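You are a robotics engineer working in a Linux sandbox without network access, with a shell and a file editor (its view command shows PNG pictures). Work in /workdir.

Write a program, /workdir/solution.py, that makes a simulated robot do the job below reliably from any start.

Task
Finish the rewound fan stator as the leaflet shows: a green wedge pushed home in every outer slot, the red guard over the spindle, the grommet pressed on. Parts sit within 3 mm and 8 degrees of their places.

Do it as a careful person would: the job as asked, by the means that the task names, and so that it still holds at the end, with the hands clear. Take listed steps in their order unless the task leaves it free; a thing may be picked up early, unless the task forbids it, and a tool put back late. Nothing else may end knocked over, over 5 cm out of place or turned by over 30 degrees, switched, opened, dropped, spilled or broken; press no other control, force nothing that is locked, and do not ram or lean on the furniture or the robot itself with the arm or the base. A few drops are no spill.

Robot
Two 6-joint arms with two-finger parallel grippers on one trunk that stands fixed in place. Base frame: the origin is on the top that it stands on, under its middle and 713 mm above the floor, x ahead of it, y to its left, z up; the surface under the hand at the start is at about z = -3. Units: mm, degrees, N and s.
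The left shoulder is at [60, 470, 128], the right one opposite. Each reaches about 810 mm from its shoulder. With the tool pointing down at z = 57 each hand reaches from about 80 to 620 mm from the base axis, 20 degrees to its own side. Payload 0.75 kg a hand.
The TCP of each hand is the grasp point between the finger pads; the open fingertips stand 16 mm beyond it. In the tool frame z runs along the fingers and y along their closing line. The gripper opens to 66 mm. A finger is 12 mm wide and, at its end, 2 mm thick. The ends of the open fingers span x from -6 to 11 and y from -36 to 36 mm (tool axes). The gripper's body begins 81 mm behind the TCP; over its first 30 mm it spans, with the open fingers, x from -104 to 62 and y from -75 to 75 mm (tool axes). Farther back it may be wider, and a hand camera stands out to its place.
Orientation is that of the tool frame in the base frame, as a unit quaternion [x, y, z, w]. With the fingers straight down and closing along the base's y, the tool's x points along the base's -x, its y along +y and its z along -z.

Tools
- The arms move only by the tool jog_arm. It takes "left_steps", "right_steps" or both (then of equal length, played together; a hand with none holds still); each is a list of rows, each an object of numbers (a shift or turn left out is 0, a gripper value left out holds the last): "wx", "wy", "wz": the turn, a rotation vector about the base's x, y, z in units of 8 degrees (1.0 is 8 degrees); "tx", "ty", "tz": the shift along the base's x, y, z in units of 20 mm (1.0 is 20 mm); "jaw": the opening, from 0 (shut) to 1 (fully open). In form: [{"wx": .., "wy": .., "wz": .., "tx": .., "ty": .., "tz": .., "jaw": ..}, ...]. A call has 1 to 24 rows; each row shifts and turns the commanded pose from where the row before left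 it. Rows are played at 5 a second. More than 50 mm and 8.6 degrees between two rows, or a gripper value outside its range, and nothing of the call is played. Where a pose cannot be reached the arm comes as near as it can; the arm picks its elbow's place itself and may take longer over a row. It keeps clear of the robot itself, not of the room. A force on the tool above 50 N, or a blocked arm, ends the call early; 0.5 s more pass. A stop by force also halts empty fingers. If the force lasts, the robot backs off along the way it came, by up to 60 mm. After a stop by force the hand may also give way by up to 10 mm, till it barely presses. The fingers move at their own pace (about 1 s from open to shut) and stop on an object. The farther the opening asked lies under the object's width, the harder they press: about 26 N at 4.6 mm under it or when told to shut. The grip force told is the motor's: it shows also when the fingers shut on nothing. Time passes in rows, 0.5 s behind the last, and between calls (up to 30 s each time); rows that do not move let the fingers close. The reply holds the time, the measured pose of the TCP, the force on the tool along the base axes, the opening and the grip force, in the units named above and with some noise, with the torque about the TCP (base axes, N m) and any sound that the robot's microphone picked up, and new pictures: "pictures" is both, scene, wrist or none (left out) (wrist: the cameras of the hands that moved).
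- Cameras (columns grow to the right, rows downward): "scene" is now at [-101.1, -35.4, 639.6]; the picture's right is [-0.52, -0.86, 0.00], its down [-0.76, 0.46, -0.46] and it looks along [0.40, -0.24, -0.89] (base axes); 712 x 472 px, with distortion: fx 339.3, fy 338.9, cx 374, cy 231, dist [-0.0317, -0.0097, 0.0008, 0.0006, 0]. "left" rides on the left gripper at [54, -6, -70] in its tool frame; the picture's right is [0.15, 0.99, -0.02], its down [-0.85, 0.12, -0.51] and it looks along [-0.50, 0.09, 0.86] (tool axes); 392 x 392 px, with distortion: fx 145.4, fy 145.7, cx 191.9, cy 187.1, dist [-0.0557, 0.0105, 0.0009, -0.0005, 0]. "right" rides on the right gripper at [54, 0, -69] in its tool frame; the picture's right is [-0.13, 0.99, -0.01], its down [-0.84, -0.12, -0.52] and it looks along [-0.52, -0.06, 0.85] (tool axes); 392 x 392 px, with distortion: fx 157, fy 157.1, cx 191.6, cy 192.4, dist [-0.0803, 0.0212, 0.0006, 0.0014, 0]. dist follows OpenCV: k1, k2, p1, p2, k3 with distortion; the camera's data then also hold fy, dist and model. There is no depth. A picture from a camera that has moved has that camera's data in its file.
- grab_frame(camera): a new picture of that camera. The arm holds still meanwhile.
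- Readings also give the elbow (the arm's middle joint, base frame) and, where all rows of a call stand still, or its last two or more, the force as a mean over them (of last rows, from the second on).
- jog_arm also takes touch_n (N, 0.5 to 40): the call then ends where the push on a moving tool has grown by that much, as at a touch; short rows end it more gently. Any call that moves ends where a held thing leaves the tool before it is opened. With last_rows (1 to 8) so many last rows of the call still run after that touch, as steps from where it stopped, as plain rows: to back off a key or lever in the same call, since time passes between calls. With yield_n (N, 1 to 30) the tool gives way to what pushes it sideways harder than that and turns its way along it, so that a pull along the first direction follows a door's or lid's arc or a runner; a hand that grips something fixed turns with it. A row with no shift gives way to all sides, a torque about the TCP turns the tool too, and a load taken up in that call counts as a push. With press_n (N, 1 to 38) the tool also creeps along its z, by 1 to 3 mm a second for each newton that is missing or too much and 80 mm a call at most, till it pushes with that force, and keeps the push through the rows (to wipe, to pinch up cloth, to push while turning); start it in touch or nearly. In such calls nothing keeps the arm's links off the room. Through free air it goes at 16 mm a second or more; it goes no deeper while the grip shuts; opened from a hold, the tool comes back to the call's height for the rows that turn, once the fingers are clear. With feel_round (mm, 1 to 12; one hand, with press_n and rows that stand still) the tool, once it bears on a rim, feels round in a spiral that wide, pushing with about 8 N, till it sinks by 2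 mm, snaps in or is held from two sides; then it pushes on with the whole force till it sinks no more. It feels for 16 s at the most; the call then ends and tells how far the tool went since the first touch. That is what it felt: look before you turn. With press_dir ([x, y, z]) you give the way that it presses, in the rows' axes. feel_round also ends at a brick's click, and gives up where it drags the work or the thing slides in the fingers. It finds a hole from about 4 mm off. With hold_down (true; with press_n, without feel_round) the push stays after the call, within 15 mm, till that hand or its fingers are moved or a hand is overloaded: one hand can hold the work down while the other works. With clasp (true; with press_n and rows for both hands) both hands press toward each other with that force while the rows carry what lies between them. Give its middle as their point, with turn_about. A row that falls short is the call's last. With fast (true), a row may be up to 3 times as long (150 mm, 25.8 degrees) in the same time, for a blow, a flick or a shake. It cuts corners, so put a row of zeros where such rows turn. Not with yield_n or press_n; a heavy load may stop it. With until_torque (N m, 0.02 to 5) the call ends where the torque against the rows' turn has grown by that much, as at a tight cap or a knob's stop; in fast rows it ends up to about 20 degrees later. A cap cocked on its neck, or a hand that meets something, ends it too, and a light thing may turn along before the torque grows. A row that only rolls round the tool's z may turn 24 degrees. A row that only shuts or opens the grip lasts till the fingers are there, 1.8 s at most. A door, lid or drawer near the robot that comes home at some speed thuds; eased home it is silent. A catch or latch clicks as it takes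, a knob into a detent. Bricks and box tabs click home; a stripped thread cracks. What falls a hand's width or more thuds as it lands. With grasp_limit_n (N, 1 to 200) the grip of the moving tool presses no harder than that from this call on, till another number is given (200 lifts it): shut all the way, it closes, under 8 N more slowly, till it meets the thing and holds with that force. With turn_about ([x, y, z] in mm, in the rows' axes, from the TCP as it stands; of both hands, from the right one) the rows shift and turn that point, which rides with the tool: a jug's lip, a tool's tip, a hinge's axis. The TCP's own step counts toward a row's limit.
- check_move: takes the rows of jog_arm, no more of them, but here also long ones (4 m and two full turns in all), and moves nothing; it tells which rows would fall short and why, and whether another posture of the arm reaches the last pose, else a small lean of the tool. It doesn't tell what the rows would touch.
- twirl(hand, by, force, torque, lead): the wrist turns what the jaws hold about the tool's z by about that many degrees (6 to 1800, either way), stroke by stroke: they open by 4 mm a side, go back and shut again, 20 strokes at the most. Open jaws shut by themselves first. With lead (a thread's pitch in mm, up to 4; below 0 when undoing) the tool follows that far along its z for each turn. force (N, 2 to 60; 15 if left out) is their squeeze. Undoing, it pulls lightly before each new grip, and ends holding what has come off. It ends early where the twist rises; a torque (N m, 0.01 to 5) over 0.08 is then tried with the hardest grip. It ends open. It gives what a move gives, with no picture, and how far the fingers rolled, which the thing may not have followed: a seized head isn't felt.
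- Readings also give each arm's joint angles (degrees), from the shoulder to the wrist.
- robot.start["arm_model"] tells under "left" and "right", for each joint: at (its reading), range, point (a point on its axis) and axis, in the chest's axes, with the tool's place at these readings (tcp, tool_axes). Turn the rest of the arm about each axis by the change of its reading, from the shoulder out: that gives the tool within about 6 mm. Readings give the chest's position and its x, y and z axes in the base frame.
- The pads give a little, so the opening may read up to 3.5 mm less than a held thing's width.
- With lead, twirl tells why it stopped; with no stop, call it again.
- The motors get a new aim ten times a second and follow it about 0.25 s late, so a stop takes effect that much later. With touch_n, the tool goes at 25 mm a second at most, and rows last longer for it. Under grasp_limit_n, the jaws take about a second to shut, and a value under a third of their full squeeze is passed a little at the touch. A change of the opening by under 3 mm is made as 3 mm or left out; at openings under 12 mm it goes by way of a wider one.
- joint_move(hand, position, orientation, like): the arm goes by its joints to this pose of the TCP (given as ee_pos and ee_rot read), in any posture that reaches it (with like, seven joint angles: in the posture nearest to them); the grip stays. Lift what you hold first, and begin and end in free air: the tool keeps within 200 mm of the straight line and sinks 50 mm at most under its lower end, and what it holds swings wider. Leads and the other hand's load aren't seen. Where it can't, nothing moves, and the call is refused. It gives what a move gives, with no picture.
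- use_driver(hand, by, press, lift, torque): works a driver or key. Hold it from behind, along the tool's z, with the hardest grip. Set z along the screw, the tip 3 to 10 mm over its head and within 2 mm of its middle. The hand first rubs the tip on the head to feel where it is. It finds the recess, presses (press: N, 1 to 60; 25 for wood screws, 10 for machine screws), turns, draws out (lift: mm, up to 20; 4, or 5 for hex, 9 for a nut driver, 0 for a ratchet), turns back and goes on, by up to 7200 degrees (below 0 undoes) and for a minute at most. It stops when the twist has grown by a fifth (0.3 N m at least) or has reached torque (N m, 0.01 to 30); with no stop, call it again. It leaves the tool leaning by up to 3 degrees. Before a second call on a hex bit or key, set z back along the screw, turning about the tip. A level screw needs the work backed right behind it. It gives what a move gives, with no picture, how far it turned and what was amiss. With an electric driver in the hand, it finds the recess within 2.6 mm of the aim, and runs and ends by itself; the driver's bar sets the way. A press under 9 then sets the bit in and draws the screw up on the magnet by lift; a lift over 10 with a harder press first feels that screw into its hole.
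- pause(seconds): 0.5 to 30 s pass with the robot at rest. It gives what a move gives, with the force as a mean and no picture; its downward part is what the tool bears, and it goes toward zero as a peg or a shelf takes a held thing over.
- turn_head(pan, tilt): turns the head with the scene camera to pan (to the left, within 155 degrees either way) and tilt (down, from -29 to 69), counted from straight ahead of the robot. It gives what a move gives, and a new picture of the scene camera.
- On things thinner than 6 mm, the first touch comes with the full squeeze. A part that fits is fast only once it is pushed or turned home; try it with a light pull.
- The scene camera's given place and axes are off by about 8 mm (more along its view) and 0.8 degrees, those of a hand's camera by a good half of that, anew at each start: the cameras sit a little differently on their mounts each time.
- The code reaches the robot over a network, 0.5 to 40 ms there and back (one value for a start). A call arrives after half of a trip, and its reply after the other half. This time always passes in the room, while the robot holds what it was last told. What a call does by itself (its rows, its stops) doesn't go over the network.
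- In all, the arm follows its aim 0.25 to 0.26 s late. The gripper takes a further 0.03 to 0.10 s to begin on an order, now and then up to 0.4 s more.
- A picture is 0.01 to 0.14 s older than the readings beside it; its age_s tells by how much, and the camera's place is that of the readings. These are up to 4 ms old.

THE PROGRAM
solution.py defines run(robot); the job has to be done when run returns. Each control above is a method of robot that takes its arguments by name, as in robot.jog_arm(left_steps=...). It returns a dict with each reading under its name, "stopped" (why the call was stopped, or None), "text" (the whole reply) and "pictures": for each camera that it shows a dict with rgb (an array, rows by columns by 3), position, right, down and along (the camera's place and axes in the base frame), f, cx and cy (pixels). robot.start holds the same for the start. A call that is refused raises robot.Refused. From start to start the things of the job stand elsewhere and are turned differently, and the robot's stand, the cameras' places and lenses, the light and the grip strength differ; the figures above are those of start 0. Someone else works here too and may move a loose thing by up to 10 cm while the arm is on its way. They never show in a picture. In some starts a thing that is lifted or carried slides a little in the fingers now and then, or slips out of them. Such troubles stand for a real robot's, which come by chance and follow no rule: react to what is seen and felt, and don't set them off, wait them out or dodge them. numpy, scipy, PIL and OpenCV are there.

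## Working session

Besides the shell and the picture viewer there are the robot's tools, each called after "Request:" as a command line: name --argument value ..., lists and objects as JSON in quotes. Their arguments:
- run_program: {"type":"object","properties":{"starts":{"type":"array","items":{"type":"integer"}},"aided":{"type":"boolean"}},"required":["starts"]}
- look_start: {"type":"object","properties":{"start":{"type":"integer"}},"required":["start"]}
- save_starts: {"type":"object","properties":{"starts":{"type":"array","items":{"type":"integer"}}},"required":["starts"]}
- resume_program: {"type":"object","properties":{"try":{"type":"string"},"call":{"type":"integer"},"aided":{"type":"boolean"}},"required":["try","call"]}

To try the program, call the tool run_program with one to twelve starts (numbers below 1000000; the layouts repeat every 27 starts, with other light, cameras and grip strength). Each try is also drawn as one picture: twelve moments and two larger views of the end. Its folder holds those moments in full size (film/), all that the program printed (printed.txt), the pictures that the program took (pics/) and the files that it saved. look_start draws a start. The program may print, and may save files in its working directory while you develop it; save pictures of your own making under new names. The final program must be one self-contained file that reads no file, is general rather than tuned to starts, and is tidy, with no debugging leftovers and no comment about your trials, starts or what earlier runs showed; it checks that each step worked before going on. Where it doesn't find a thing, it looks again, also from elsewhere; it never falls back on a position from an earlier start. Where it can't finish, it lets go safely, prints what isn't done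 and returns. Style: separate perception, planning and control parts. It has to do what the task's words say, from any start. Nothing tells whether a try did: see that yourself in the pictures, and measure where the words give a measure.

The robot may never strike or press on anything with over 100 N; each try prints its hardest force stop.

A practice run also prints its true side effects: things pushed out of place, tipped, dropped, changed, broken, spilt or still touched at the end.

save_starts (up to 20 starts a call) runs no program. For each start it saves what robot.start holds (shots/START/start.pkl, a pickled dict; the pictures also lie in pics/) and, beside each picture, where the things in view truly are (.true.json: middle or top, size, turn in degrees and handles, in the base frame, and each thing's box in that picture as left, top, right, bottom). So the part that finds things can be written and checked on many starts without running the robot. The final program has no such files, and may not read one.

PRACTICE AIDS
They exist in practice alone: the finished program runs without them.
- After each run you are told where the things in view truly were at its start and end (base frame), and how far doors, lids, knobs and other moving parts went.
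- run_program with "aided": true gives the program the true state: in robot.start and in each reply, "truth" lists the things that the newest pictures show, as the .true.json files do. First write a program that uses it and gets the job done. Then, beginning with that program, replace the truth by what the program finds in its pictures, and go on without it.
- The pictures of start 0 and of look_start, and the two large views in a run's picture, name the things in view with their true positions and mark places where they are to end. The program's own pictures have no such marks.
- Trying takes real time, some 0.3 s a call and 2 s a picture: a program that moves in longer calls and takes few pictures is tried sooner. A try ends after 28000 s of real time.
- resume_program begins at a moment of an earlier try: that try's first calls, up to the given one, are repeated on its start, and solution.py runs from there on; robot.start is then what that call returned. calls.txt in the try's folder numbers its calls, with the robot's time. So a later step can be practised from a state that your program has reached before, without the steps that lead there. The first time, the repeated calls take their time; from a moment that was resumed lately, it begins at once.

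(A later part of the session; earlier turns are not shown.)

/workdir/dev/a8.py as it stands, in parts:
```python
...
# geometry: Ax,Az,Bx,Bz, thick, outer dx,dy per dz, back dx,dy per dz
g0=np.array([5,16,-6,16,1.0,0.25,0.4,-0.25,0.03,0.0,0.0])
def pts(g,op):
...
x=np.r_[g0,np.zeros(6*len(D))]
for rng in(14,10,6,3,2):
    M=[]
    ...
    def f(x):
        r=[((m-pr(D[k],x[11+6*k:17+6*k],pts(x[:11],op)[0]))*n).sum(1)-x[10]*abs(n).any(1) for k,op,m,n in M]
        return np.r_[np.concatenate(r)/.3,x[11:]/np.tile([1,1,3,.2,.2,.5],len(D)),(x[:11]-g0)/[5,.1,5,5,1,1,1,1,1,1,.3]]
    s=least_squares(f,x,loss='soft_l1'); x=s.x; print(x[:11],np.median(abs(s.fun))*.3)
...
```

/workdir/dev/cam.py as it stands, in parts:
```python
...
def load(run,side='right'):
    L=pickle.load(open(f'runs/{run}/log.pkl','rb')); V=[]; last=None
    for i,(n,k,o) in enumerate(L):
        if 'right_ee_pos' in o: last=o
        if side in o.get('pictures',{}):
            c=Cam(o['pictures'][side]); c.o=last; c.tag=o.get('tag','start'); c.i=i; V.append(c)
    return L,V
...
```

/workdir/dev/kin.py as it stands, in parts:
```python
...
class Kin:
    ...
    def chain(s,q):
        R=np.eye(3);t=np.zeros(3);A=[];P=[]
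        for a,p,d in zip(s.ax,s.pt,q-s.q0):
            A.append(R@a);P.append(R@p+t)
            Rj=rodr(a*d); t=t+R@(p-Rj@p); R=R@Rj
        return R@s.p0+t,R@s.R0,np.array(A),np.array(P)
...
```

View /workdir/dev/m.png

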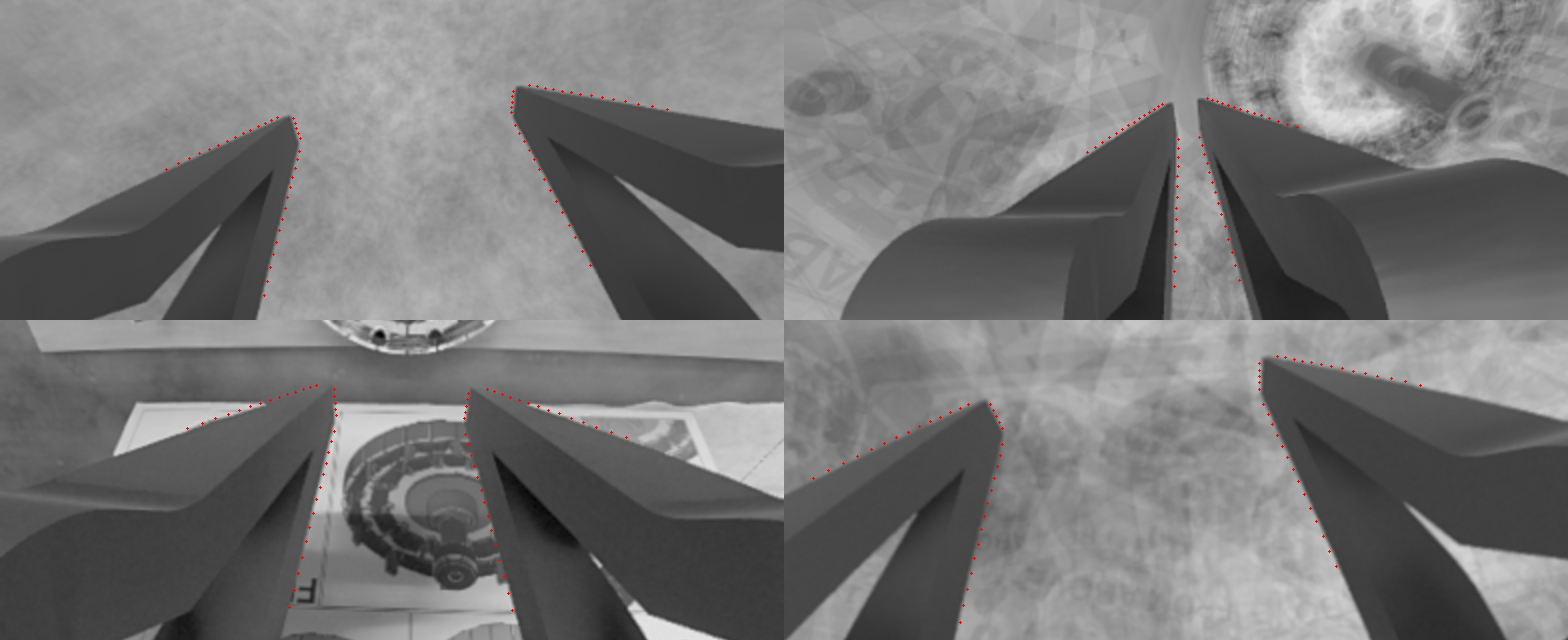

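```bash
cd /workdir; sed -i 's/0.03,0.0,0.0\])/0.03,0.0,-0.1])/; s/1,1,1,1,1,1,.3\]/1,1,1,1,1,1,.001]/; s/for rng in(14,10,6,3,2)/for rng in(14,10,6,3,2,2,2)/' dev/a8.py; python3 dev/a8.py | tail -8
mkdir -p src; cat > src/a_head.py <<'E'
"""Finish a rewound fan stator: twelve slot wedges, then the red guard, then the grommet.

Lengths are in mm, angles in radians unless they pass through DEG, poses are 4 x 4 matrices.
The parts of this file: geometry, perception, planning, control, and the job itself.
"""
import itertools

import cv2
import numpy as np
from scipy import ndimage
from scipy.spatial.transform import Rotation

DEG = np.pi / 180
X_AXIS, Y_AXIS, Z_AXIS = np.eye(3)


class Trouble(Exception):
    """A step did not work out; the job decides whether to try it again."""


# ======================================================================================
# Geometry
# ======================================================================================

def turn(vector):
    """Rotation matrix of a rotation vector."""
    return cv2.Rodrigues(np.asarray(vector, float))[0]


def turn_vector(matrix):
    return Rotation.from_matrix(matrix[:3, :3]).as_rotvec()


def pose(place=(0, 0, 0), axes=np.eye(3)):
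    matrix = np.eye(4)
    matrix[:3, :3], matrix[:3, 3] = axes, place
    return matrix


def nudge(twist):
    """The pose for a shift (first three numbers) and a turn (last three)."""
    return pose(twist[:3], turn(twist[3:]))


def flat_pose(x, y, z, yaw):
    return pose((x, y, z), turn(Z_AXIS * yaw))


def inverse(matrix):
    return pose(-matrix[:3, 3] @ matrix[:3, :3], matrix[:3, :3].T)


def apply(matrix, points):
    return np.asarray(points, float) @ matrix[:3, :3].T + matrix[:3, 3]


def raised(matrix, height):
    return pose(Z_AXIS * height) @ matrix


def difference(goal, now):
    """Shift and turn, along the outer axes, that lead from one pose to another."""
    return np.r_[goal[:3, 3] - now[:3, 3], turn_vector(goal[:3, :3] @ now[:3, :3].T)]


def unit(vectors):
    return vectors / (np.linalg.norm(vectors, axis=-1, keepdims=True) + 1e-12)


def wrap(angle, period=2 * np.pi):
    return (angle + period / 2) % period - period / 2


def tilt_of(matrix):
    """Angle between a pose's own z axis and the vertical."""
    return np.arccos(np.clip(matrix[2, 2], -1, 1))


def ring(count, phase=0.0):
    angles = phase + np.arange(count) * 2 * np.pi / count
    return np.c_[np.cos(angles), np.sin(angles), np.zeros(count)]


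class Kit:
    """Shapes of the work at scale 1; the scale at hand is measured from the pictures.

    The board's frame has its origin on the board's top under the spindle, x along the
    board towards the robot's right and y away from the robot.
    """
    BOARD_HALF, BOARD_THICK = (255.0, 68.0), 8.0
    RACKS = [(x, y) for x in (-130.0, 130.0) for y in (-20.0, 20.0)]
    RACK_HALF, RACK_TOP, RACK_PITCH = (43.0, 10.0), 12.0, 32.0
    CORE_RADIUS, CORE_FOOT, CORE_TOP, COIL_TOP = 60.0, 29.5, 46.7, 52.0
    BOSS_RADIUS = 28.0
    HOLES, HOLE_RADIUS = 18.65 * ring(6, 12 * DEG), 4.0
    HUB_RADIUS, SPINDLE_RADIUS, BORE_RADIUS, SPINDLE_TOP = 9.0, 7.2, 4.3, 96.5
    SLOT_ANGLES, SLOT_RADIUS = (15 + 30 * np.arange(12)) * DEG, 55.8
    WEDGE_LENGTH, WEDGE_WIDTH, WEDGE_THICK = 31.0, 5.6, 2.3
    TAPER_LENGTH, NOSE_WIDTH, NOSE_THICK = 2.5, 3.2, 1.0


class Fingers:
    """Outline of one finger in the tool's frame; y counts outward from half the opening."""
    FRONT = np.array([8.4, 0.0, 16.0])
    BACK = np.array([-1.2, 0.0, 16.0])
    OUTER = np.array([8.4, 1.5, 16.0])
    OUTER_RISE = np.array([0.19, 0.45, -1.0])
    BACK_RISE = np.array([-0.37, 0.11, -1.0])
    KNUCKLE = np.array([27.0, 10.0, -44.0])
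    TIP = np.array([3.6, 0.0, 16.0])
    FULL_OPENING = 66.0

    @staticmethod
    def placed(points, side, opening):
        return (np.asarray(points) + Y_AXIS * opening / 2) * (1, side, 1)


class Chain:
    """Kinematics of one arm as its motors read it."""
    MOVING = [0, 1, 3, 4, 5, 6]

    def __init__(self, start, side):
        model, chest = start["arm_model"][side], np.array(start["chest position"])
        self.side = side
        self.rest = np.array(model["at"])[self.MOVING] * DEG
        self.limits = np.array(model["range"])[self.MOVING] * DEG
        self.points = np.array(model["point"])[self.MOVING] + chest
        self.axes = unit(np.array(model["axis"])[self.MOVING])
        tool_axes = Rotation.from_matrix(np.array(model["tool_axes"]).T).as_matrix()
        self.tool = pose(model["tcp"] + chest, tool_axes)

    def _links(self, joints):
        moved, axes, points = np.eye(4), [], []
        for axis, point, angle in zip(self.axes, self.points, joints - self.rest):
            axes.append(moved[:3, :3] @ axis)
            points.append(apply(moved, point))
            spin = turn(axis * angle)
            moved = moved @ pose(point - spin @ point, spin)
        return moved @ self.tool, np.array(axes), np.array(points)

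    def forward(self, joints):
        return self._links(joints)[0]

    def jacobian(self, joints, point=(0, 0, 0)):
        tool, axes, points = self._links(joints)
        return np.vstack([np.cross(axes, apply(tool, point) - points).T, axes.T])

    def gravity(self, joints):
        """Torque (N m) of the arm's own weight on each joint."""
        tool, axes, points = self._links(joints)
        masses = [(0.8, (points[1] + points[2]) / 2, 2), (0.75, (points[2] + points[4]) / 2, 3),
                  (1.0, points[4] + 90 * tool[:3, 2], 6)]
        torque = np.zeros(6)
        for mass, centre, carried in masses:
            lever = (centre - points[:carried]) * mass * 9.81e-3
            torque[:carried] += lever[:, 0] * axes[:carried, 1] - lever[:, 1] * axes[:carried, 0]
        return torque

    def solve(self, goal, joints):
        """Joints near the given ones that put the tool at the goal, or None."""
        for _ in range(30):
            error = difference(goal, self.forward(joints))
            if np.abs(error).max() < 1e-5:
                return joints
            step = np.linalg.lstsq(self.jacobian(joints), error, rcond=None)[0]
            joints = joints + step * min(1.0, 0.4 / np.abs(step).max())
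            joints = np.clip(joints, self.limits[:, 0], self.limits[:, 1])
        return None

    def joints_of(self, reading):
        """The joint readings, sharpened by the finer reading of the tool's pose."""
        joints = np.array(reading[self.side + "_joint angles"])[self.MOVING] * DEG
        weights = np.repeat([1 / 0.08, 1 / 0.0007], 3)
        error = difference(self.pose_of(reading), self.forward(joints)) * weights
        system = np.vstack([self.jacobian(joints) * weights[:, None], np.eye(6) / 0.001])
        return joints + np.linalg.lstsq(system, np.r_[error, np.zeros(6)], rcond=None)[0]

    def pose_of(self, reading):
        axes = Rotation.from_quat(reading[self.side + "_ee_rot"]).as_matrix()
        return pose(reading[self.side + "_ee_pos"], axes)


E
cat > src/b_track.py <<'E'
# ======================================================================================
# Perception: pictures, and where the hand truly is against the board
# ======================================================================================

def sample(image, pixels):
    return ndimage.map_coordinates(image, [pixels[..., 1], pixels[..., 0]], order=1,
                                   mode="nearest")


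class Picture:
    """One picture with its lens. `camera` and `tool` are poses in the base frame."""

    def __init__(self, data, chain=None, reading=None):
        self.rgb = cv2.GaussianBlur(np.asarray(data["rgb"], np.float32), (0, 0), 0.6)
        self.size = np.array(self.rgb.shape[1::-1])
        self.focal = np.array([data["f"], data.get("fy", data["f"])], float)
        self.centre = np.array([data["cx"], data["cy"]], float)
        self.distortion = np.array(data.get("dist", np.zeros(5)), float)
        self.lens = np.zeros(3)
        axes = Rotation.from_matrix(np.array([data["right"], data["down"], data["along"]]).T)
        self.camera = pose(data["position"], axes.as_matrix())
        self.tool = self.joints = self.opening = None
        self.maps = {}
        if chain is not None:
            self.tool, self.joints = chain.pose_of(reading), chain.joints_of(reading)
            self.opening = reading[chain.side + "_opening"]

    @property
    def eye(self):
        return self.camera[:3, 3]

    def project(self, points):
        local = (points - self.eye) @ self.camera[:3, :3]
        depth = np.maximum(local[..., 2], 1e-3)
        x, y = local[..., 0] / depth, local[..., 1] / depth
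        k1, k2, p1, p2, k3 = self.distortion
        r2 = np.minimum(x * x + y * y, 4.0)
        radial = 1 + r2 * (k1 + r2 * (k2 + r2 * k3))
        skew = 2 * np.clip(p1 * y + p2 * x, -0.02, 0.02)
        bent = np.stack([x * (radial + skew) + p2 * r2, y * (radial + skew) + p1 * r2], -1)
        return bent * self.focal * (1 + self.lens[0]) + self.centre + self.lens[1:]

    def frames(self, pixels, border=2):
        return ((pixels >= border) & (pixels <= self.size - 1 - border)).all(-1)

    def finger_gap(self, points):
        """How far (mm, at the fingertips) the lines of sight pass clear of the fingers."""
        if self.tool is None:
            return np.full(len(points), np.inf)
        to_tool = inverse(self.tool)
        eye = apply(to_tool, self.eye)

        def shadow(local):
            reach = (Fingers.TIP[2] - eye[2]) / np.maximum(local[..., 2:] - eye[2], 1e-3)
            return (eye + (local - eye) * reach)[..., :2]

        seen, gap = shadow(apply(to_tool, points)), np.inf
        outline = [Fingers.BACK + 45 * Fingers.BACK_RISE, Fingers.BACK, Fingers.FRONT,
                   Fingers.OUTER, Fingers.OUTER + 45 * Fingers.OUTER_RISE, Fingers.KNUCKLE]
        for side in (1, -1):
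            corners = shadow(Fingers.placed(outline, side, self.opening))
            along = unit(np.diff(corners[:5], axis=0))
            outward = side * np.c_[along[:, 1], -along[:, 0]]
            past = seen @ outward.T - (corners[:4] * outward).sum(1)
            past[:, 3] = np.minimum(past[:, 3], seen[:, 0] - corners[5, 0])
            gap = np.minimum(gap, past.max(1))
        return gap


def behind_cylinder(eye, points, radius, foot, top):
    """Which points an upright cylinder about the origin hides from the eye."""
    sight = eye - points
    enter, leave = (np.clip((z - points[:, 2]) / sight[:, 2], 0, 1) for z in (foot, top))
    nearest = -(points[:, :2] * sight[:, :2]).sum(1) / ((sight[:, :2] ** 2).sum(1) + 1e-9)
    passing = points[:, :2] + np.clip(nearest, enter, leave)[:, None] * sight[:, :2]
    return (leave > enter) & (np.hypot(*passing.T) < radius)


def behind_box(eye, points, low, high):
    sight = eye - points + 1e-9
    first, second = (low - points) / sight, (high - points) / sight
    enter, leave = np.minimum(first, second).max(1), np.maximum(first, second).min(1)
    return leave > np.maximum(enter, 0)


def behind_work(eye, points):
    """Which points the stator or a rack hides (all in the board's frame, at scale 1)."""
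    hidden = behind_cylinder(eye, points, Kit.CORE_RADIUS, Kit.CORE_FOOT, Kit.CORE_TOP)
    hidden |= behind_cylinder(eye, points, Kit.SPINDLE_RADIUS, Kit.CORE_TOP, Kit.SPINDLE_TOP)
    for centre in np.array(Kit.RACKS):
        hidden |= behind_box(eye, points, np.r_[centre - Kit.RACK_HALF, -1],
                             np.r_[centre + Kit.RACK_HALF, Kit.RACK_TOP])
    return hidden


def ground_height(x, y):
    """Height of the bench, board, rack or stator at places in the board's frame (scale 1)."""
    on_board = (np.abs(x) < Kit.BOARD_HALF[0]) & (np.abs(y) < Kit.BOARD_HALF[1])
    rack_x, rack_y = Kit.RACKS[-1]
    on_rack = ((np.abs(np.abs(x) - rack_x) < Kit.RACK_HALF[0])
               & (np.abs(np.abs(y) - rack_y) < Kit.RACK_HALF[1]))
    return np.select([np.hypot(x, y) < Kit.CORE_RADIUS, on_rack, on_board],
                     [Kit.CORE_TOP, Kit.RACK_TOP, 0.0], -Kit.BOARD_THICK)


def search_board(picture, around, reach, yaws, scale):
    """Best match of the board's pattern of warm and neutral colours: (score, x, y, yaw)."""
    cell = 4.0
    rgb = cv2.GaussianBlur(picture.rgb, (0, 0), 1.0)
    warmth = (rgb[..., 0] - rgb[..., 2]) / (rgb.sum(2) + 60)
    x, y = np.meshgrid(np.arange(-70, 71) * cell, np.arange(-23, 24) * cell)
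    height = ground_height(x / scale, y / scale)
    pattern = ((height == 0) | (height == Kit.CORE_TOP)).astype(np.float32)
    margin = int(reach / cell)
    wide = np.meshgrid(np.arange(-70 - margin, 71 + margin), np.arange(-23 - margin, 24 + margin))
    grid = np.stack([*wide, 0 * wide[0]], -1).reshape(-1, 3) * cell
    best = (-1.0,)
    for yaw in yaws:
        frame = flat_pose(*around, yaw)
        points = apply(frame, grid)
        pixels = picture.project(points)
        seen = picture.frames(pixels) & (picture.finger_gap(points) > 0)
        if seen.sum() < 100:
            continue
        plan = sample(warmth, pixels)
        plan[~seen] = np.percentile(plan[seen], [20, 90]).mean()
        eye = apply(inverse(frame), picture.eye)
        face = -eye[:2] * Kit.CORE_TOP / (eye[2] / scale - Kit.CORE_TOP)
        steel = np.hypot(x - face[0], y - face[1]) < 34 * eye[2] / (eye[2] / scale - Kit.CORE_TOP)
        scores = cv2.matchTemplate(plan.reshape(wide[0].shape), pattern * ~steel,
                                   cv2.TM_CCOEFF_NORMED)
        _, score, _, (column, row) = cv2.minMaxLoc(scores)
        place = apply(frame, [(column - margin) * cell, (row - margin) * cell, 0])
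        best = max(best, (score, place[0], place[1], yaw))
    return best


def find_steps(image, pixels, normals, reach):
    """Strongest fall of the image along each normal: its pixel, and whether it is clear."""
    offsets = np.arange(-reach - 1, reach + 1.01, 0.5)
    profiles = sample(image, pixels[:, None] + offsets[None, :, None] * normals[:, None])
    falls = profiles[:, :-4] - profiles[:, 4:]
    peak, rows = falls.argmax(1), np.arange(len(pixels))
    clear = (peak > 0) & (peak < falls.shape[1] - 1) & (falls[rows, peak] > 8)
    peak = np.clip(peak, 1, falls.shape[1] - 2)
    before, at, after = (falls[rows, peak + k] for k in (-1, 0, 1))
    shift = offsets[peak + 2] + 0.25 * (before - after) / np.minimum(before - 2 * at + after, -1e-6)
    return pixels + shift[:, None] * normals, clear


class Outline:
    """Points on the edges of board, racks and stator, with the way to their darker side."""
    BOARD, RACK, HOLE, RIM, BORE = range(5)

    def __init__(self):
        pieces = self._rectangle((0, 0), Kit.BOARD_HALF, 0, (50, 14), self.BOARD)
        for centre in Kit.RACKS:
            pieces += self._rectangle(centre, Kit.RACK_HALF, Kit.RACK_TOP, (16, 6), self.RACK)
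        face, top = Z_AXIS * Kit.CORE_TOP, Z_AXIS * Kit.SPINDLE_TOP
        for centre in Kit.HOLES:
            pieces.append((face + centre + Kit.HOLE_RADIUS * ring(12), -ring(12), self.HOLE))
        rim = ring(72, 2.5 * DEG)
        pieces.append((face + Kit.CORE_RADIUS * rim, rim, self.RIM))
        pieces.append((top + Kit.BORE_RADIUS * ring(8), -ring(8), self.BORE))
        self.points = np.vstack([piece[0] for piece in pieces])
        self.outward = np.vstack([piece[1] for piece in pieces])
        self.kinds = np.concatenate([np.full(len(piece[0]), piece[2]) for piece in pieces])

    @staticmethod
    def _rectangle(centre, half, height, counts, kind):
        pieces = []
        for along, side in itertools.product((0, 1), (1, -1)):
            outward = side * np.eye(3)[1 - along]
            span = np.linspace(3 - half[along], half[along] - 3, counts[along])
            points = (*centre, height) + outward * half[1 - along] + np.outer(span, np.eye(3)[along])
            pieces.append((points, np.tile(outward, (len(span), 1)), kind))
        return pieces

    def plain_from(self, eye):
        """Which points show as clean outlines from this place in the board's frame."""
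        sight = eye - self.points
        facing = (sight * self.outward).sum(1) / sight[:, 2]
        low = self.kinds <= self.RACK
        spoilt = low & (facing > 0) | (self.kinds == self.RIM) & (facing < -0.15)
        spoilt |= low & behind_cylinder(eye, self.points, Kit.CORE_RADIUS + 3, Kit.CORE_FOOT - 5,
                                        Kit.COIL_TOP)
        spoilt |= (self.kinds != self.BORE) & behind_cylinder(
            eye, self.points, Kit.HUB_RADIUS + 2, Kit.CORE_TOP, Kit.SPINDLE_TOP + 2)
        return ~spoilt


class Tracker:
    """A Kalman filter on the arm's errors, the hand camera's mount and the work's pose.

    Every picture of the hand camera is matched to the work's outline, which tells where
    the tool truly is; between pictures the corrected joint readings carry that on.
    """
    JOINTS, FLEX, MOUNT, LENS = slice(0, 6), slice(6, 9), slice(9, 15), slice(15, 18)
    BLOOM, BOARD, SCALE, STATOR, PLAY = slice(18, 20), slice(20, 24), 24, slice(25, 28), slice(28, 34)
    SPREAD = np.r_[np.array([1.2, 1, 1.2, 3, 3, 3]) * DEG, [0.15 * DEG] * 3, [6] * 3, [0.6 * DEG] * 3,
                   0.004, 0.5, 0.5, 0.2, 0.2, 20, 20, 8, 4 * DEG, 0.05, 0.2, 0.2, 2 * DEG,
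                   [0.3] * 3, [0.12 * DEG] * 3]

    def __init__(self, chain, picture, board):
        self.chain, self.outline = chain, Outline()
        self.mount = inverse(picture.tool) @ picture.camera
        self.state = np.zeros(len(self.SPREAD))
        self.state[self.BOARD], self.state[self.SCALE], self.state[self.BLOOM] = board, 1.06, 0.2
        self.first_guess = self.state.copy()
        self.covariance = np.diag(self.SPREAD ** 2)
        self.last_joints = picture.joints
        self.covered = set()

    @property
    def scale(self):
        return self.state[self.SCALE]

    @property
    def board(self):
        return flat_pose(*self.state[self.BOARD])

    @property
    def stator(self):
        x, y, yaw = self.state[self.STATOR]
        return self.board @ flat_pose(x, y, 0, yaw)

    @property
    def camera_on_tool(self):
        return self.mount @ nudge(self.state[self.MOUNT])

    def on_board(self, points):
        """Points of the base frame in the board's frame, at scale 1."""
        return apply(inverse(self.board), points) / self.scale

    def _joint_errors(self, joints, state):
        errors = state[self.JOINTS].copy()
        errors[2:5] += state[self.FLEX] * (self.chain.gravity(joints)[2:5] - (3.9, 0, 0))
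        return errors

    def tool(self, joints, state=None):
        """Where the tool truly is at these joint readings."""
        state = self.state if state is None else state
        true_joints = joints + self._joint_errors(joints, state)
        return self.chain.forward(true_joints) @ nudge(state[self.PLAY])

    def joints_for(self, goal, near):
        """The joint readings at which the tool truly is at the goal, or None."""
        true_joints = self.chain.solve(goal @ inverse(nudge(self.state[self.PLAY])), near)
        if true_joints is None:
            return None
        return true_joints - self._joint_errors(true_joints - self.state[self.JOINTS], self.state)

    def place(self, picture, state=None):
        """Give a picture of the hand camera its corrected poses."""
        state = self.state if state is None else state
        picture.tool = self.tool(picture.joints, state)
        picture.camera = picture.tool @ self.mount @ nudge(state[self.MOUNT])
        picture.lens = state[self.LENS].copy()

    def loosen(self, shift, yaw, stator_yaw):
        """Allow for the work having moved by about this much."""
        index = np.r_[self.BOARD, self.STATOR]
        self.covariance[index, index] += np.square([shift, shift, 0, yaw, 0.05, 0.05, stator_yaw])

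    def _outline_points(self, state, index, outward=0.0):
        points = (self.outline.points[index] + outward * self.outline.outward[index])
        points = points * state[self.SCALE]
        x, y, yaw = state[self.STATOR]
        turning = self.outline.kinds[index] >= Outline.HOLE
        points[turning] = apply(flat_pose(x, y, 0, yaw), points[turning])
        return apply(flat_pose(*state[self.BOARD]), points)

    def _match_outline(self, picture, state, reach):
        """Edges near the expected outline: their misfit by state, and how many were due."""
        self.place(picture, state)
        eye = apply(inverse(flat_pose(*state[self.BOARD])), picture.eye) / state[self.SCALE]
        index = np.flatnonzero(self.outline.plain_from(eye)
                               & ~np.isin(self.outline.kinds, list(self.covered)))
        points = self._outline_points(state, index)
        pixels = picture.project(points)
        due = picture.frames(pixels, 5) & (picture.finger_gap(points) > 1.5 + 0.7 * reach)
        index, points, pixels = index[due], points[due], pixels[due]
        outward = self._outline_points(state, index, 0.1) - points
        along = unit(picture.project(points + np.cross(Z_AXIS, outward)) - pixels)
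        normals = np.c_[along[:, 1], -along[:, 0]]
        normals *= np.sign(((picture.project(points + outward) - pixels) * normals).sum(1))[:, None]
        wooden = self.outline.kinds[index] == Outline.BOARD
        found, clear = find_steps(picture.rgb[..., 2], pixels, normals, reach)
        found[wooden], clear[wooden] = find_steps(picture.rgb[..., 0] - picture.rgb[..., 2],
                                                  pixels[wooden], normals[wooden], reach)

        def misfit(trial):
            self.place(picture, trial)
            expected = picture.project(self._outline_points(trial, index[clear]))
            bloom = np.where(wooden[clear], *trial[self.BLOOM])
            return ((found[clear] - expected) * normals[clear]).sum(1) - bloom
        return misfit, len(index)

    def _update(self, misfit, state, mean, covariance, tolerance):
        """One robust Gauss-Newton update; returns the new state and covariance."""
        base = misfit(state)
        slopes = np.array([base - misfit(state + step) for step in np.diag(self.SPREAD) * 1e-3]).T * 1e3
        prior = np.linalg.inv(covariance / np.outer(self.SPREAD, self.SPREAD))
        pull, step = prior @ ((mean - state) / self.SPREAD), np.zeros(len(state))
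        noise = max(0.45, tolerance)
        for widen in (3, 2, 1.5, 1, 1, 1):
            weights = (1 + ((base - slopes @ step) / (tolerance * widen)) ** 2) ** -2 / noise ** 2
            information = prior + slopes.T @ (slopes * weights[:, None])
            step = np.linalg.solve(information, pull + slopes.T @ (weights * base))
        spread = np.linalg.inv(information) * np.outer(self.SPREAD, self.SPREAD)
        return state + step * self.SPREAD, (spread + spread.T) / 2

    def absorb(self, picture, reaches=(5, 3, 2), guess=None):
        """Learn from a picture of the hand camera. False if the work isn't where expected."""
        moved = np.abs(picture.joints - self.last_joints).max()
        fading = np.ones(len(self.state))
        fading[self.PLAY] = 0.9 * np.exp(-moved / (25 * DEG))
        mean = self.state * fading
        prior = self.covariance * np.outer(fading, fading) + np.diag((1 - fading ** 2) * self.SPREAD ** 2)
        state = mean if guess is None else guess
        for reach in reaches:
            misfit, due = self._match_outline(picture, state, reach)
            state, covariance = self._update(misfit, state, mean, prior, 0.25 * reach)
        fitting = (np.abs(misfit(state)) < 0.7).sum()
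        picture.quality = (fitting, due)
        accepted = fitting >= max(30, 0.55 * due)
        if accepted:
            self.state, self.covariance, self.last_joints = state, covariance, picture.joints
        self.place(picture)
        return accepted

    def catch(self, picture):
        """As absorb, for when the work may be some centimetres from where it is expected."""
        if self.absorb(picture, (10, 7, 5, 3, 2)):
            return True
        x, y, z, yaw = self.state[self.BOARD]
        match = search_board(picture, (x, y, z), 60, yaw + np.arange(-12, 13, 2) * DEG, self.scale)
        if match[0] < 0.3:
            return False
        guess = self.state.copy()
        guess[self.BOARD] = match[1], match[2], z, match[3]
        return self.absorb(picture, (14, 10, 7, 5, 5, 3, 2), guess)

    def revise(self, pictures):
        """Go through the first pictures again, now that it is known how to read them."""
        guess, self.state = self.state, self.first_guess.copy()
        self.covariance = np.diag(self.SPREAD ** 2)
        taken = [picture for picture in pictures if self.absorb(picture, (4, 2), guess)]
        for picture in taken:
            self.place(picture)
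        return taken

    def absorb_fingers(self, pictures):
        """Find the fingers' outline in the mean of pictures taken at one opening."""
        picture, strokes = pictures[-1], []
        darkness = -np.mean([each.rgb.mean(2) for each in pictures], 0)
        opening = np.mean([each.opening for each in pictures])
        for side, (start, end, count) in itertools.product((1, -1), [
                (Fingers.OUTER + 35 * Fingers.OUTER_RISE, Fingers.OUTER, 14),
                (Fingers.FRONT, Fingers.BACK, 5),
                (Fingers.BACK, Fingers.BACK + 45 * Fingers.BACK_RISE, 14)]):
            points = Fingers.placed(np.linspace(start, end, count + 2)[1:-1], side, opening)
            strokes.append((points, points + 0.1 * side * unit(points[-1] - points[0])))
        points, ahead = (np.vstack(part) for part in zip(*strokes))
        state = self.state
        for reach in (7, 4, 2):
            self.place(picture, state)
            pixels = picture.project(apply(picture.tool, points))
            along = unit(picture.project(apply(picture.tool, ahead)) - pixels)
            normals = np.c_[-along[:, 1], along[:, 0]]
            found, clear = find_steps(darkness, pixels, normals, reach)

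            def misfit(trial):
                self.place(picture, trial)
                return ((found - picture.project(apply(picture.tool, points))) * normals).sum(1)[clear]
            state, covariance = self._update(misfit, state, self.state, self.covariance, 0.25 * reach)
        accepted = (np.abs(misfit(state)) < 0.8).sum() > 0.6 * len(points)
        picture.quality = (np.abs(misfit(state)) < 0.8).sum(), np.median(np.abs(misfit(state)))
        if accepted:
            self.state, self.covariance = state, covariance
        return accepted


E
cat > dev/t1.py <<'E'
import pickle,sys,time,json,glob
exec(open('src/a_head.py').read()+open('src/b_track.py').read())
np.set_printoptions(precision=2,suppress=True,linewidth=200)
if 'scene' in sys.argv:
  for s in sorted(int(p.split('/')[1]) for p in glob.glob('shots/*')):
    d=pickle.load(open(f'shots/{s}/start.pkl','rb')); t=time.time()
    m=search_board(Picture(d['pictures']['scene']),(280,-100,5),300,np.arange(-135,-44,2.5)*DEG,1.06)
    T={t['name']:t for f in glob.glob(f'shots/{s}/pics/*.true.json') for t in json.load(open(f))['things']}.get('rewound fan stator',{'centre':[0,0],'yaw':0})
    print(s,round(m[0],2),np.round([m[1]-T['centre'][0],m[2]-T['centre'][1],m[3]/DEG-T['yaw']]),round(time.time()-t,1),end=' | ')
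for s in [1,4,7,9,17]:
    L=pickle.load(open(f'runs/007_start{s}/log.pkl','rb')); st=L[0][2]; ch=Chain(st,'right'); t=time.time()
    m=search_board(Picture(st['pictures']['scene']),(280,-100,5),300,np.arange(-135,-44,2.5)*DEG,1.06)
    P=[Picture(o['pictures']['right'],ch,o) for n,k,o in L if o.get('tag')=='survey' and o['pictures']]
    tr=Tracker(ch,P[0],(m[1],m[2],5,m[3]))
    print('\n',s,[(int(tr.catch(p)),*map(int,p.quality)) for p in P]); Q=tr.revise(P); print(len(Q),tr.absorb_fingers(P),P[-1].quality,round(time.time()-t,1))
    x=tr.state; print(x[:9]/DEG,tr.camera_on_tool[:3,3]-tr.mount[:3,3],x[15]*100,x[16:20],x[20:23],x[23]/DEG,x[24]*510,x[25:27],x[27]/DEG)
    T={t['name']:t for n,k,o in L[:12][::-1] for t in o.get('truth',[])}['wedging board']; print(T['centre'],T['size'],T['yaw'],T['foot_top_z'])
E
python3 dev/t1.py scene
```

```text
[ 8.52 15.99 -1.46 16.22  1.67  0.19  0.46 -0.36  0.1  -0.06 -0.1 ] 0.0967906230823793
[0.01 0.25 1.52 0.07 0.04 0.32] vs given [-6.64 -0.13  1.79]
[-0.27 -0.19  2.5   0.02  0.04  0.03] vs given [-4.89 -1.72  1.02]
[ 0.13 -0.06  0.56  0.12 -0.02 -0.1 ] vs given [-11.52  -2.94   7.81]
[ 0.06 -0.17  0.86  0.06  0.02 -0.05] vs given [ 2.19 -2.24 -0.56]
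[-0.26  0.3   0.91  0.1  -0.    0.13] vs given [ 2.33 -2.31 -1.41]
[ 0.1   0.1   1.7   0.11 -0.05  0.19] vs given [-2.18  4.01  1.72]
[-0.05  0.18  1.45  0.08 -0.02  0.22] vs given [ 0.71 -3.26  2.37]
0 0.8 [-5. -3. -0.] 0.3 | 1 0.79 [ 7. -7.  0.] 0.3 | 2 0.73 [13. 19.  1.] 0.3 | 3 0.77 [-15.   3.   0.] 0.3 | 4 0.81 [-6. -2. -1.] 0.3 | 5 0.71 [ -6. -17.   0.] 0.4 | 6 0.7 [-4.  1. -0.] 0.3 | 7 0.79 [12. 17. -0.] 0.3 | 8 0.73 [-2.  4.  0.] 0.3 | 9 0.72 [  7. -17.   0.] 0.4 | 10 0.72 [-6.  9. -2.] 0.3 | 11 0.61 [-4. -5. -2.] 0.3 | 12 0.81 [-13.  -6.  -0.] 0.4 | 13 0.79 [ 5. -5.  0.] 0.4 | 14 0.83 [-10.   1.   0.] 0.4 | 15 0.77 [ 5.  4. -2.] 0.3 | 16 0.77 [-7. 10. -0.] 0.3 | 17 0.83 [-2.  2.  0.] 0.3 | 18 0.81 [11. -7. -1.] 0.3 | 19 0.74 [-4.  1. -0.] 0.3 | 20 0.78 [2. 1. 1.] 0.3 | 21 0.79 [-0. 13.  0.] 0.3 | 22 0.77 [-14.  -9.   1.] 0.3 | 23 0.77 [ 6. -0. -0.] 0.3 | 24 0.77 [ 201. -123.  -88.] 0.3 | 25 0.61 [20. -4.  1.] 0.3 | 26 0.64 [ -6. -16.  -0.] 0.3 | 27 0.76 [-1.  2. -0.] 0.3 | 28 0.72 [ 1. 12.  0.] 0.3 | 29 0.8 [-6. 12.  1.] 0.3 | 54 0.79 [-5. -3. -0.] 0.3 | 56 0.81 [20.  4.  1.] 0.3 | 
 1 [(1, 299, 305), (1, 223, 223), (1, 193, 193), (1, 156, 156), (1, 94, 94), (1, 117, 117), (1, 147, 148), (1, 174, 175), (1, 79, 84), (1, 137, 137), (1, 224, 230)]
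11 True (np.int64(57), np.float64(0.1417572247764136)) 1.8
[-0.08 -0.43 -0.18  1.26  1.57  1.36 -0.24  0.02 -0.1 ] [-11.43  -3.04   6.53] 0.06686034087809922 [-0.34 -0.18  0.29  0.23] [ 185.25 -126.72    4.3 ] -85.25544093216983 519.3354626017339 [-0.05 -0.13] 0.04071522717237919
[192.0, -128.0, 14.0] [519.0, 139.0, 38.0] -85.0 [-5.0, 33.0]

 4 [(1, 275, 281), (1, 257, 260), (1, 251, 257), (1, 175, 176), (1, 108, 110), (1, 154, 155), (1, 190, 191), (1, 194, 195), (1, 125, 131), (1, 202, 202), (1, 242, 246)]
11 True (np.int64(66), np.float64(0.22485282200968465)) 1.4
[ 0.03  0.31 -0.35 -2.12 -0.32 -2.27  0.03 -0.02 -0.01] [ 2.58 -2.34 -1.44] -0.07384894947026821 [-0.48 -0.47  0.34  0.31] [ 283.42 -194.28    1.53] -94.7960457168045 540.0970295165046 [0.01 0.02] 0.0099964063384601
[278.0, -190.0, 13.0] [540.0, 145.0, 39.0] -94.0 [-7.0, 33.0]

 7 [(1, 281, 288), (1, 209, 215), (1, 252, 262), (1, 189, 191), (1, 129, 129), (1, 143, 144), (1, 152, 155), (1, 140, 141), (1, 100, 101), (1, 159, 159), (1, 219, 225)]
11 True (np.int64(65), np.float64(0.13857343478100692)) 1.6
[-0.57 -0.34  0.03  3.38 -2.45 -5.12 -0.23  0.   -0.01] [ 2.63 -2.95 -2.53] 0.04399893007756852 [-0.69 -0.25  0.32  0.25] [ 302.54 -135.95    5.11] -86.6054001072756 529.8064613086349 [-0.02 -0.09] -0.048808508683075215
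[297.0, -140.0, 16.0] [530.0, 142.0, 39.0] -87.0 [-4.0, 35.0]

 9 [(1, 210, 218), (1, 201, 211), (1, 185, 188), (1, 132, 136), (1, 77, 79), (1, 108, 110), (1, 137, 144), (1, 96, 105), (1, 69, 73), (1, 97, 106), (1, 141, 142)]
11 True (np.int64(60), np.float64(0.26197826626937243)) 1.6
[-0.41  0.35  0.02 -3.7   0.72 -2.36 -0.03 -0.06 -0.03] [-1.98  3.84  0.64] 0.0036863578899394445 [-0.45 -0.27  0.4   0.35] [ 227.35 -134.7     4.18] -91.46922499434714 537.3155056096142 [-0.04  0.03] 0.00017125361531458263
[221.0, -127.0, 16.0] [538.0, 144.0, 39.0] -90.0 [-4.0, 35.0]

 17 [(1, 279, 286), (1, 244, 250), (1, 223, 225), (1, 165, 167), (1, 96, 100), (1, 111, 112), (1, 183, 187), (1, 130, 137), (1, 99, 99), (1, 148, 152), (1, 187, 190)]
11 True (np.int64(63), np.float64(0.16056409617970624)) 1.5
[ 0.24  0.08 -0.03 -1.88 -0.74 -0.31  0.01 -0.   -0.02] [ 1.08 -3.07  1.57] -0.10303456835166562 [-0.37 -0.42  0.4   0.31] [250.25 -87.73   0.98] -77.89140290152581 524.7805285503392 [-0.03  0.04] 0.10638949071165245
[246.0, -85.0, 12.0] [525.0, 141.0, 38.0] -78.0 [-7.0, 31.0]
```

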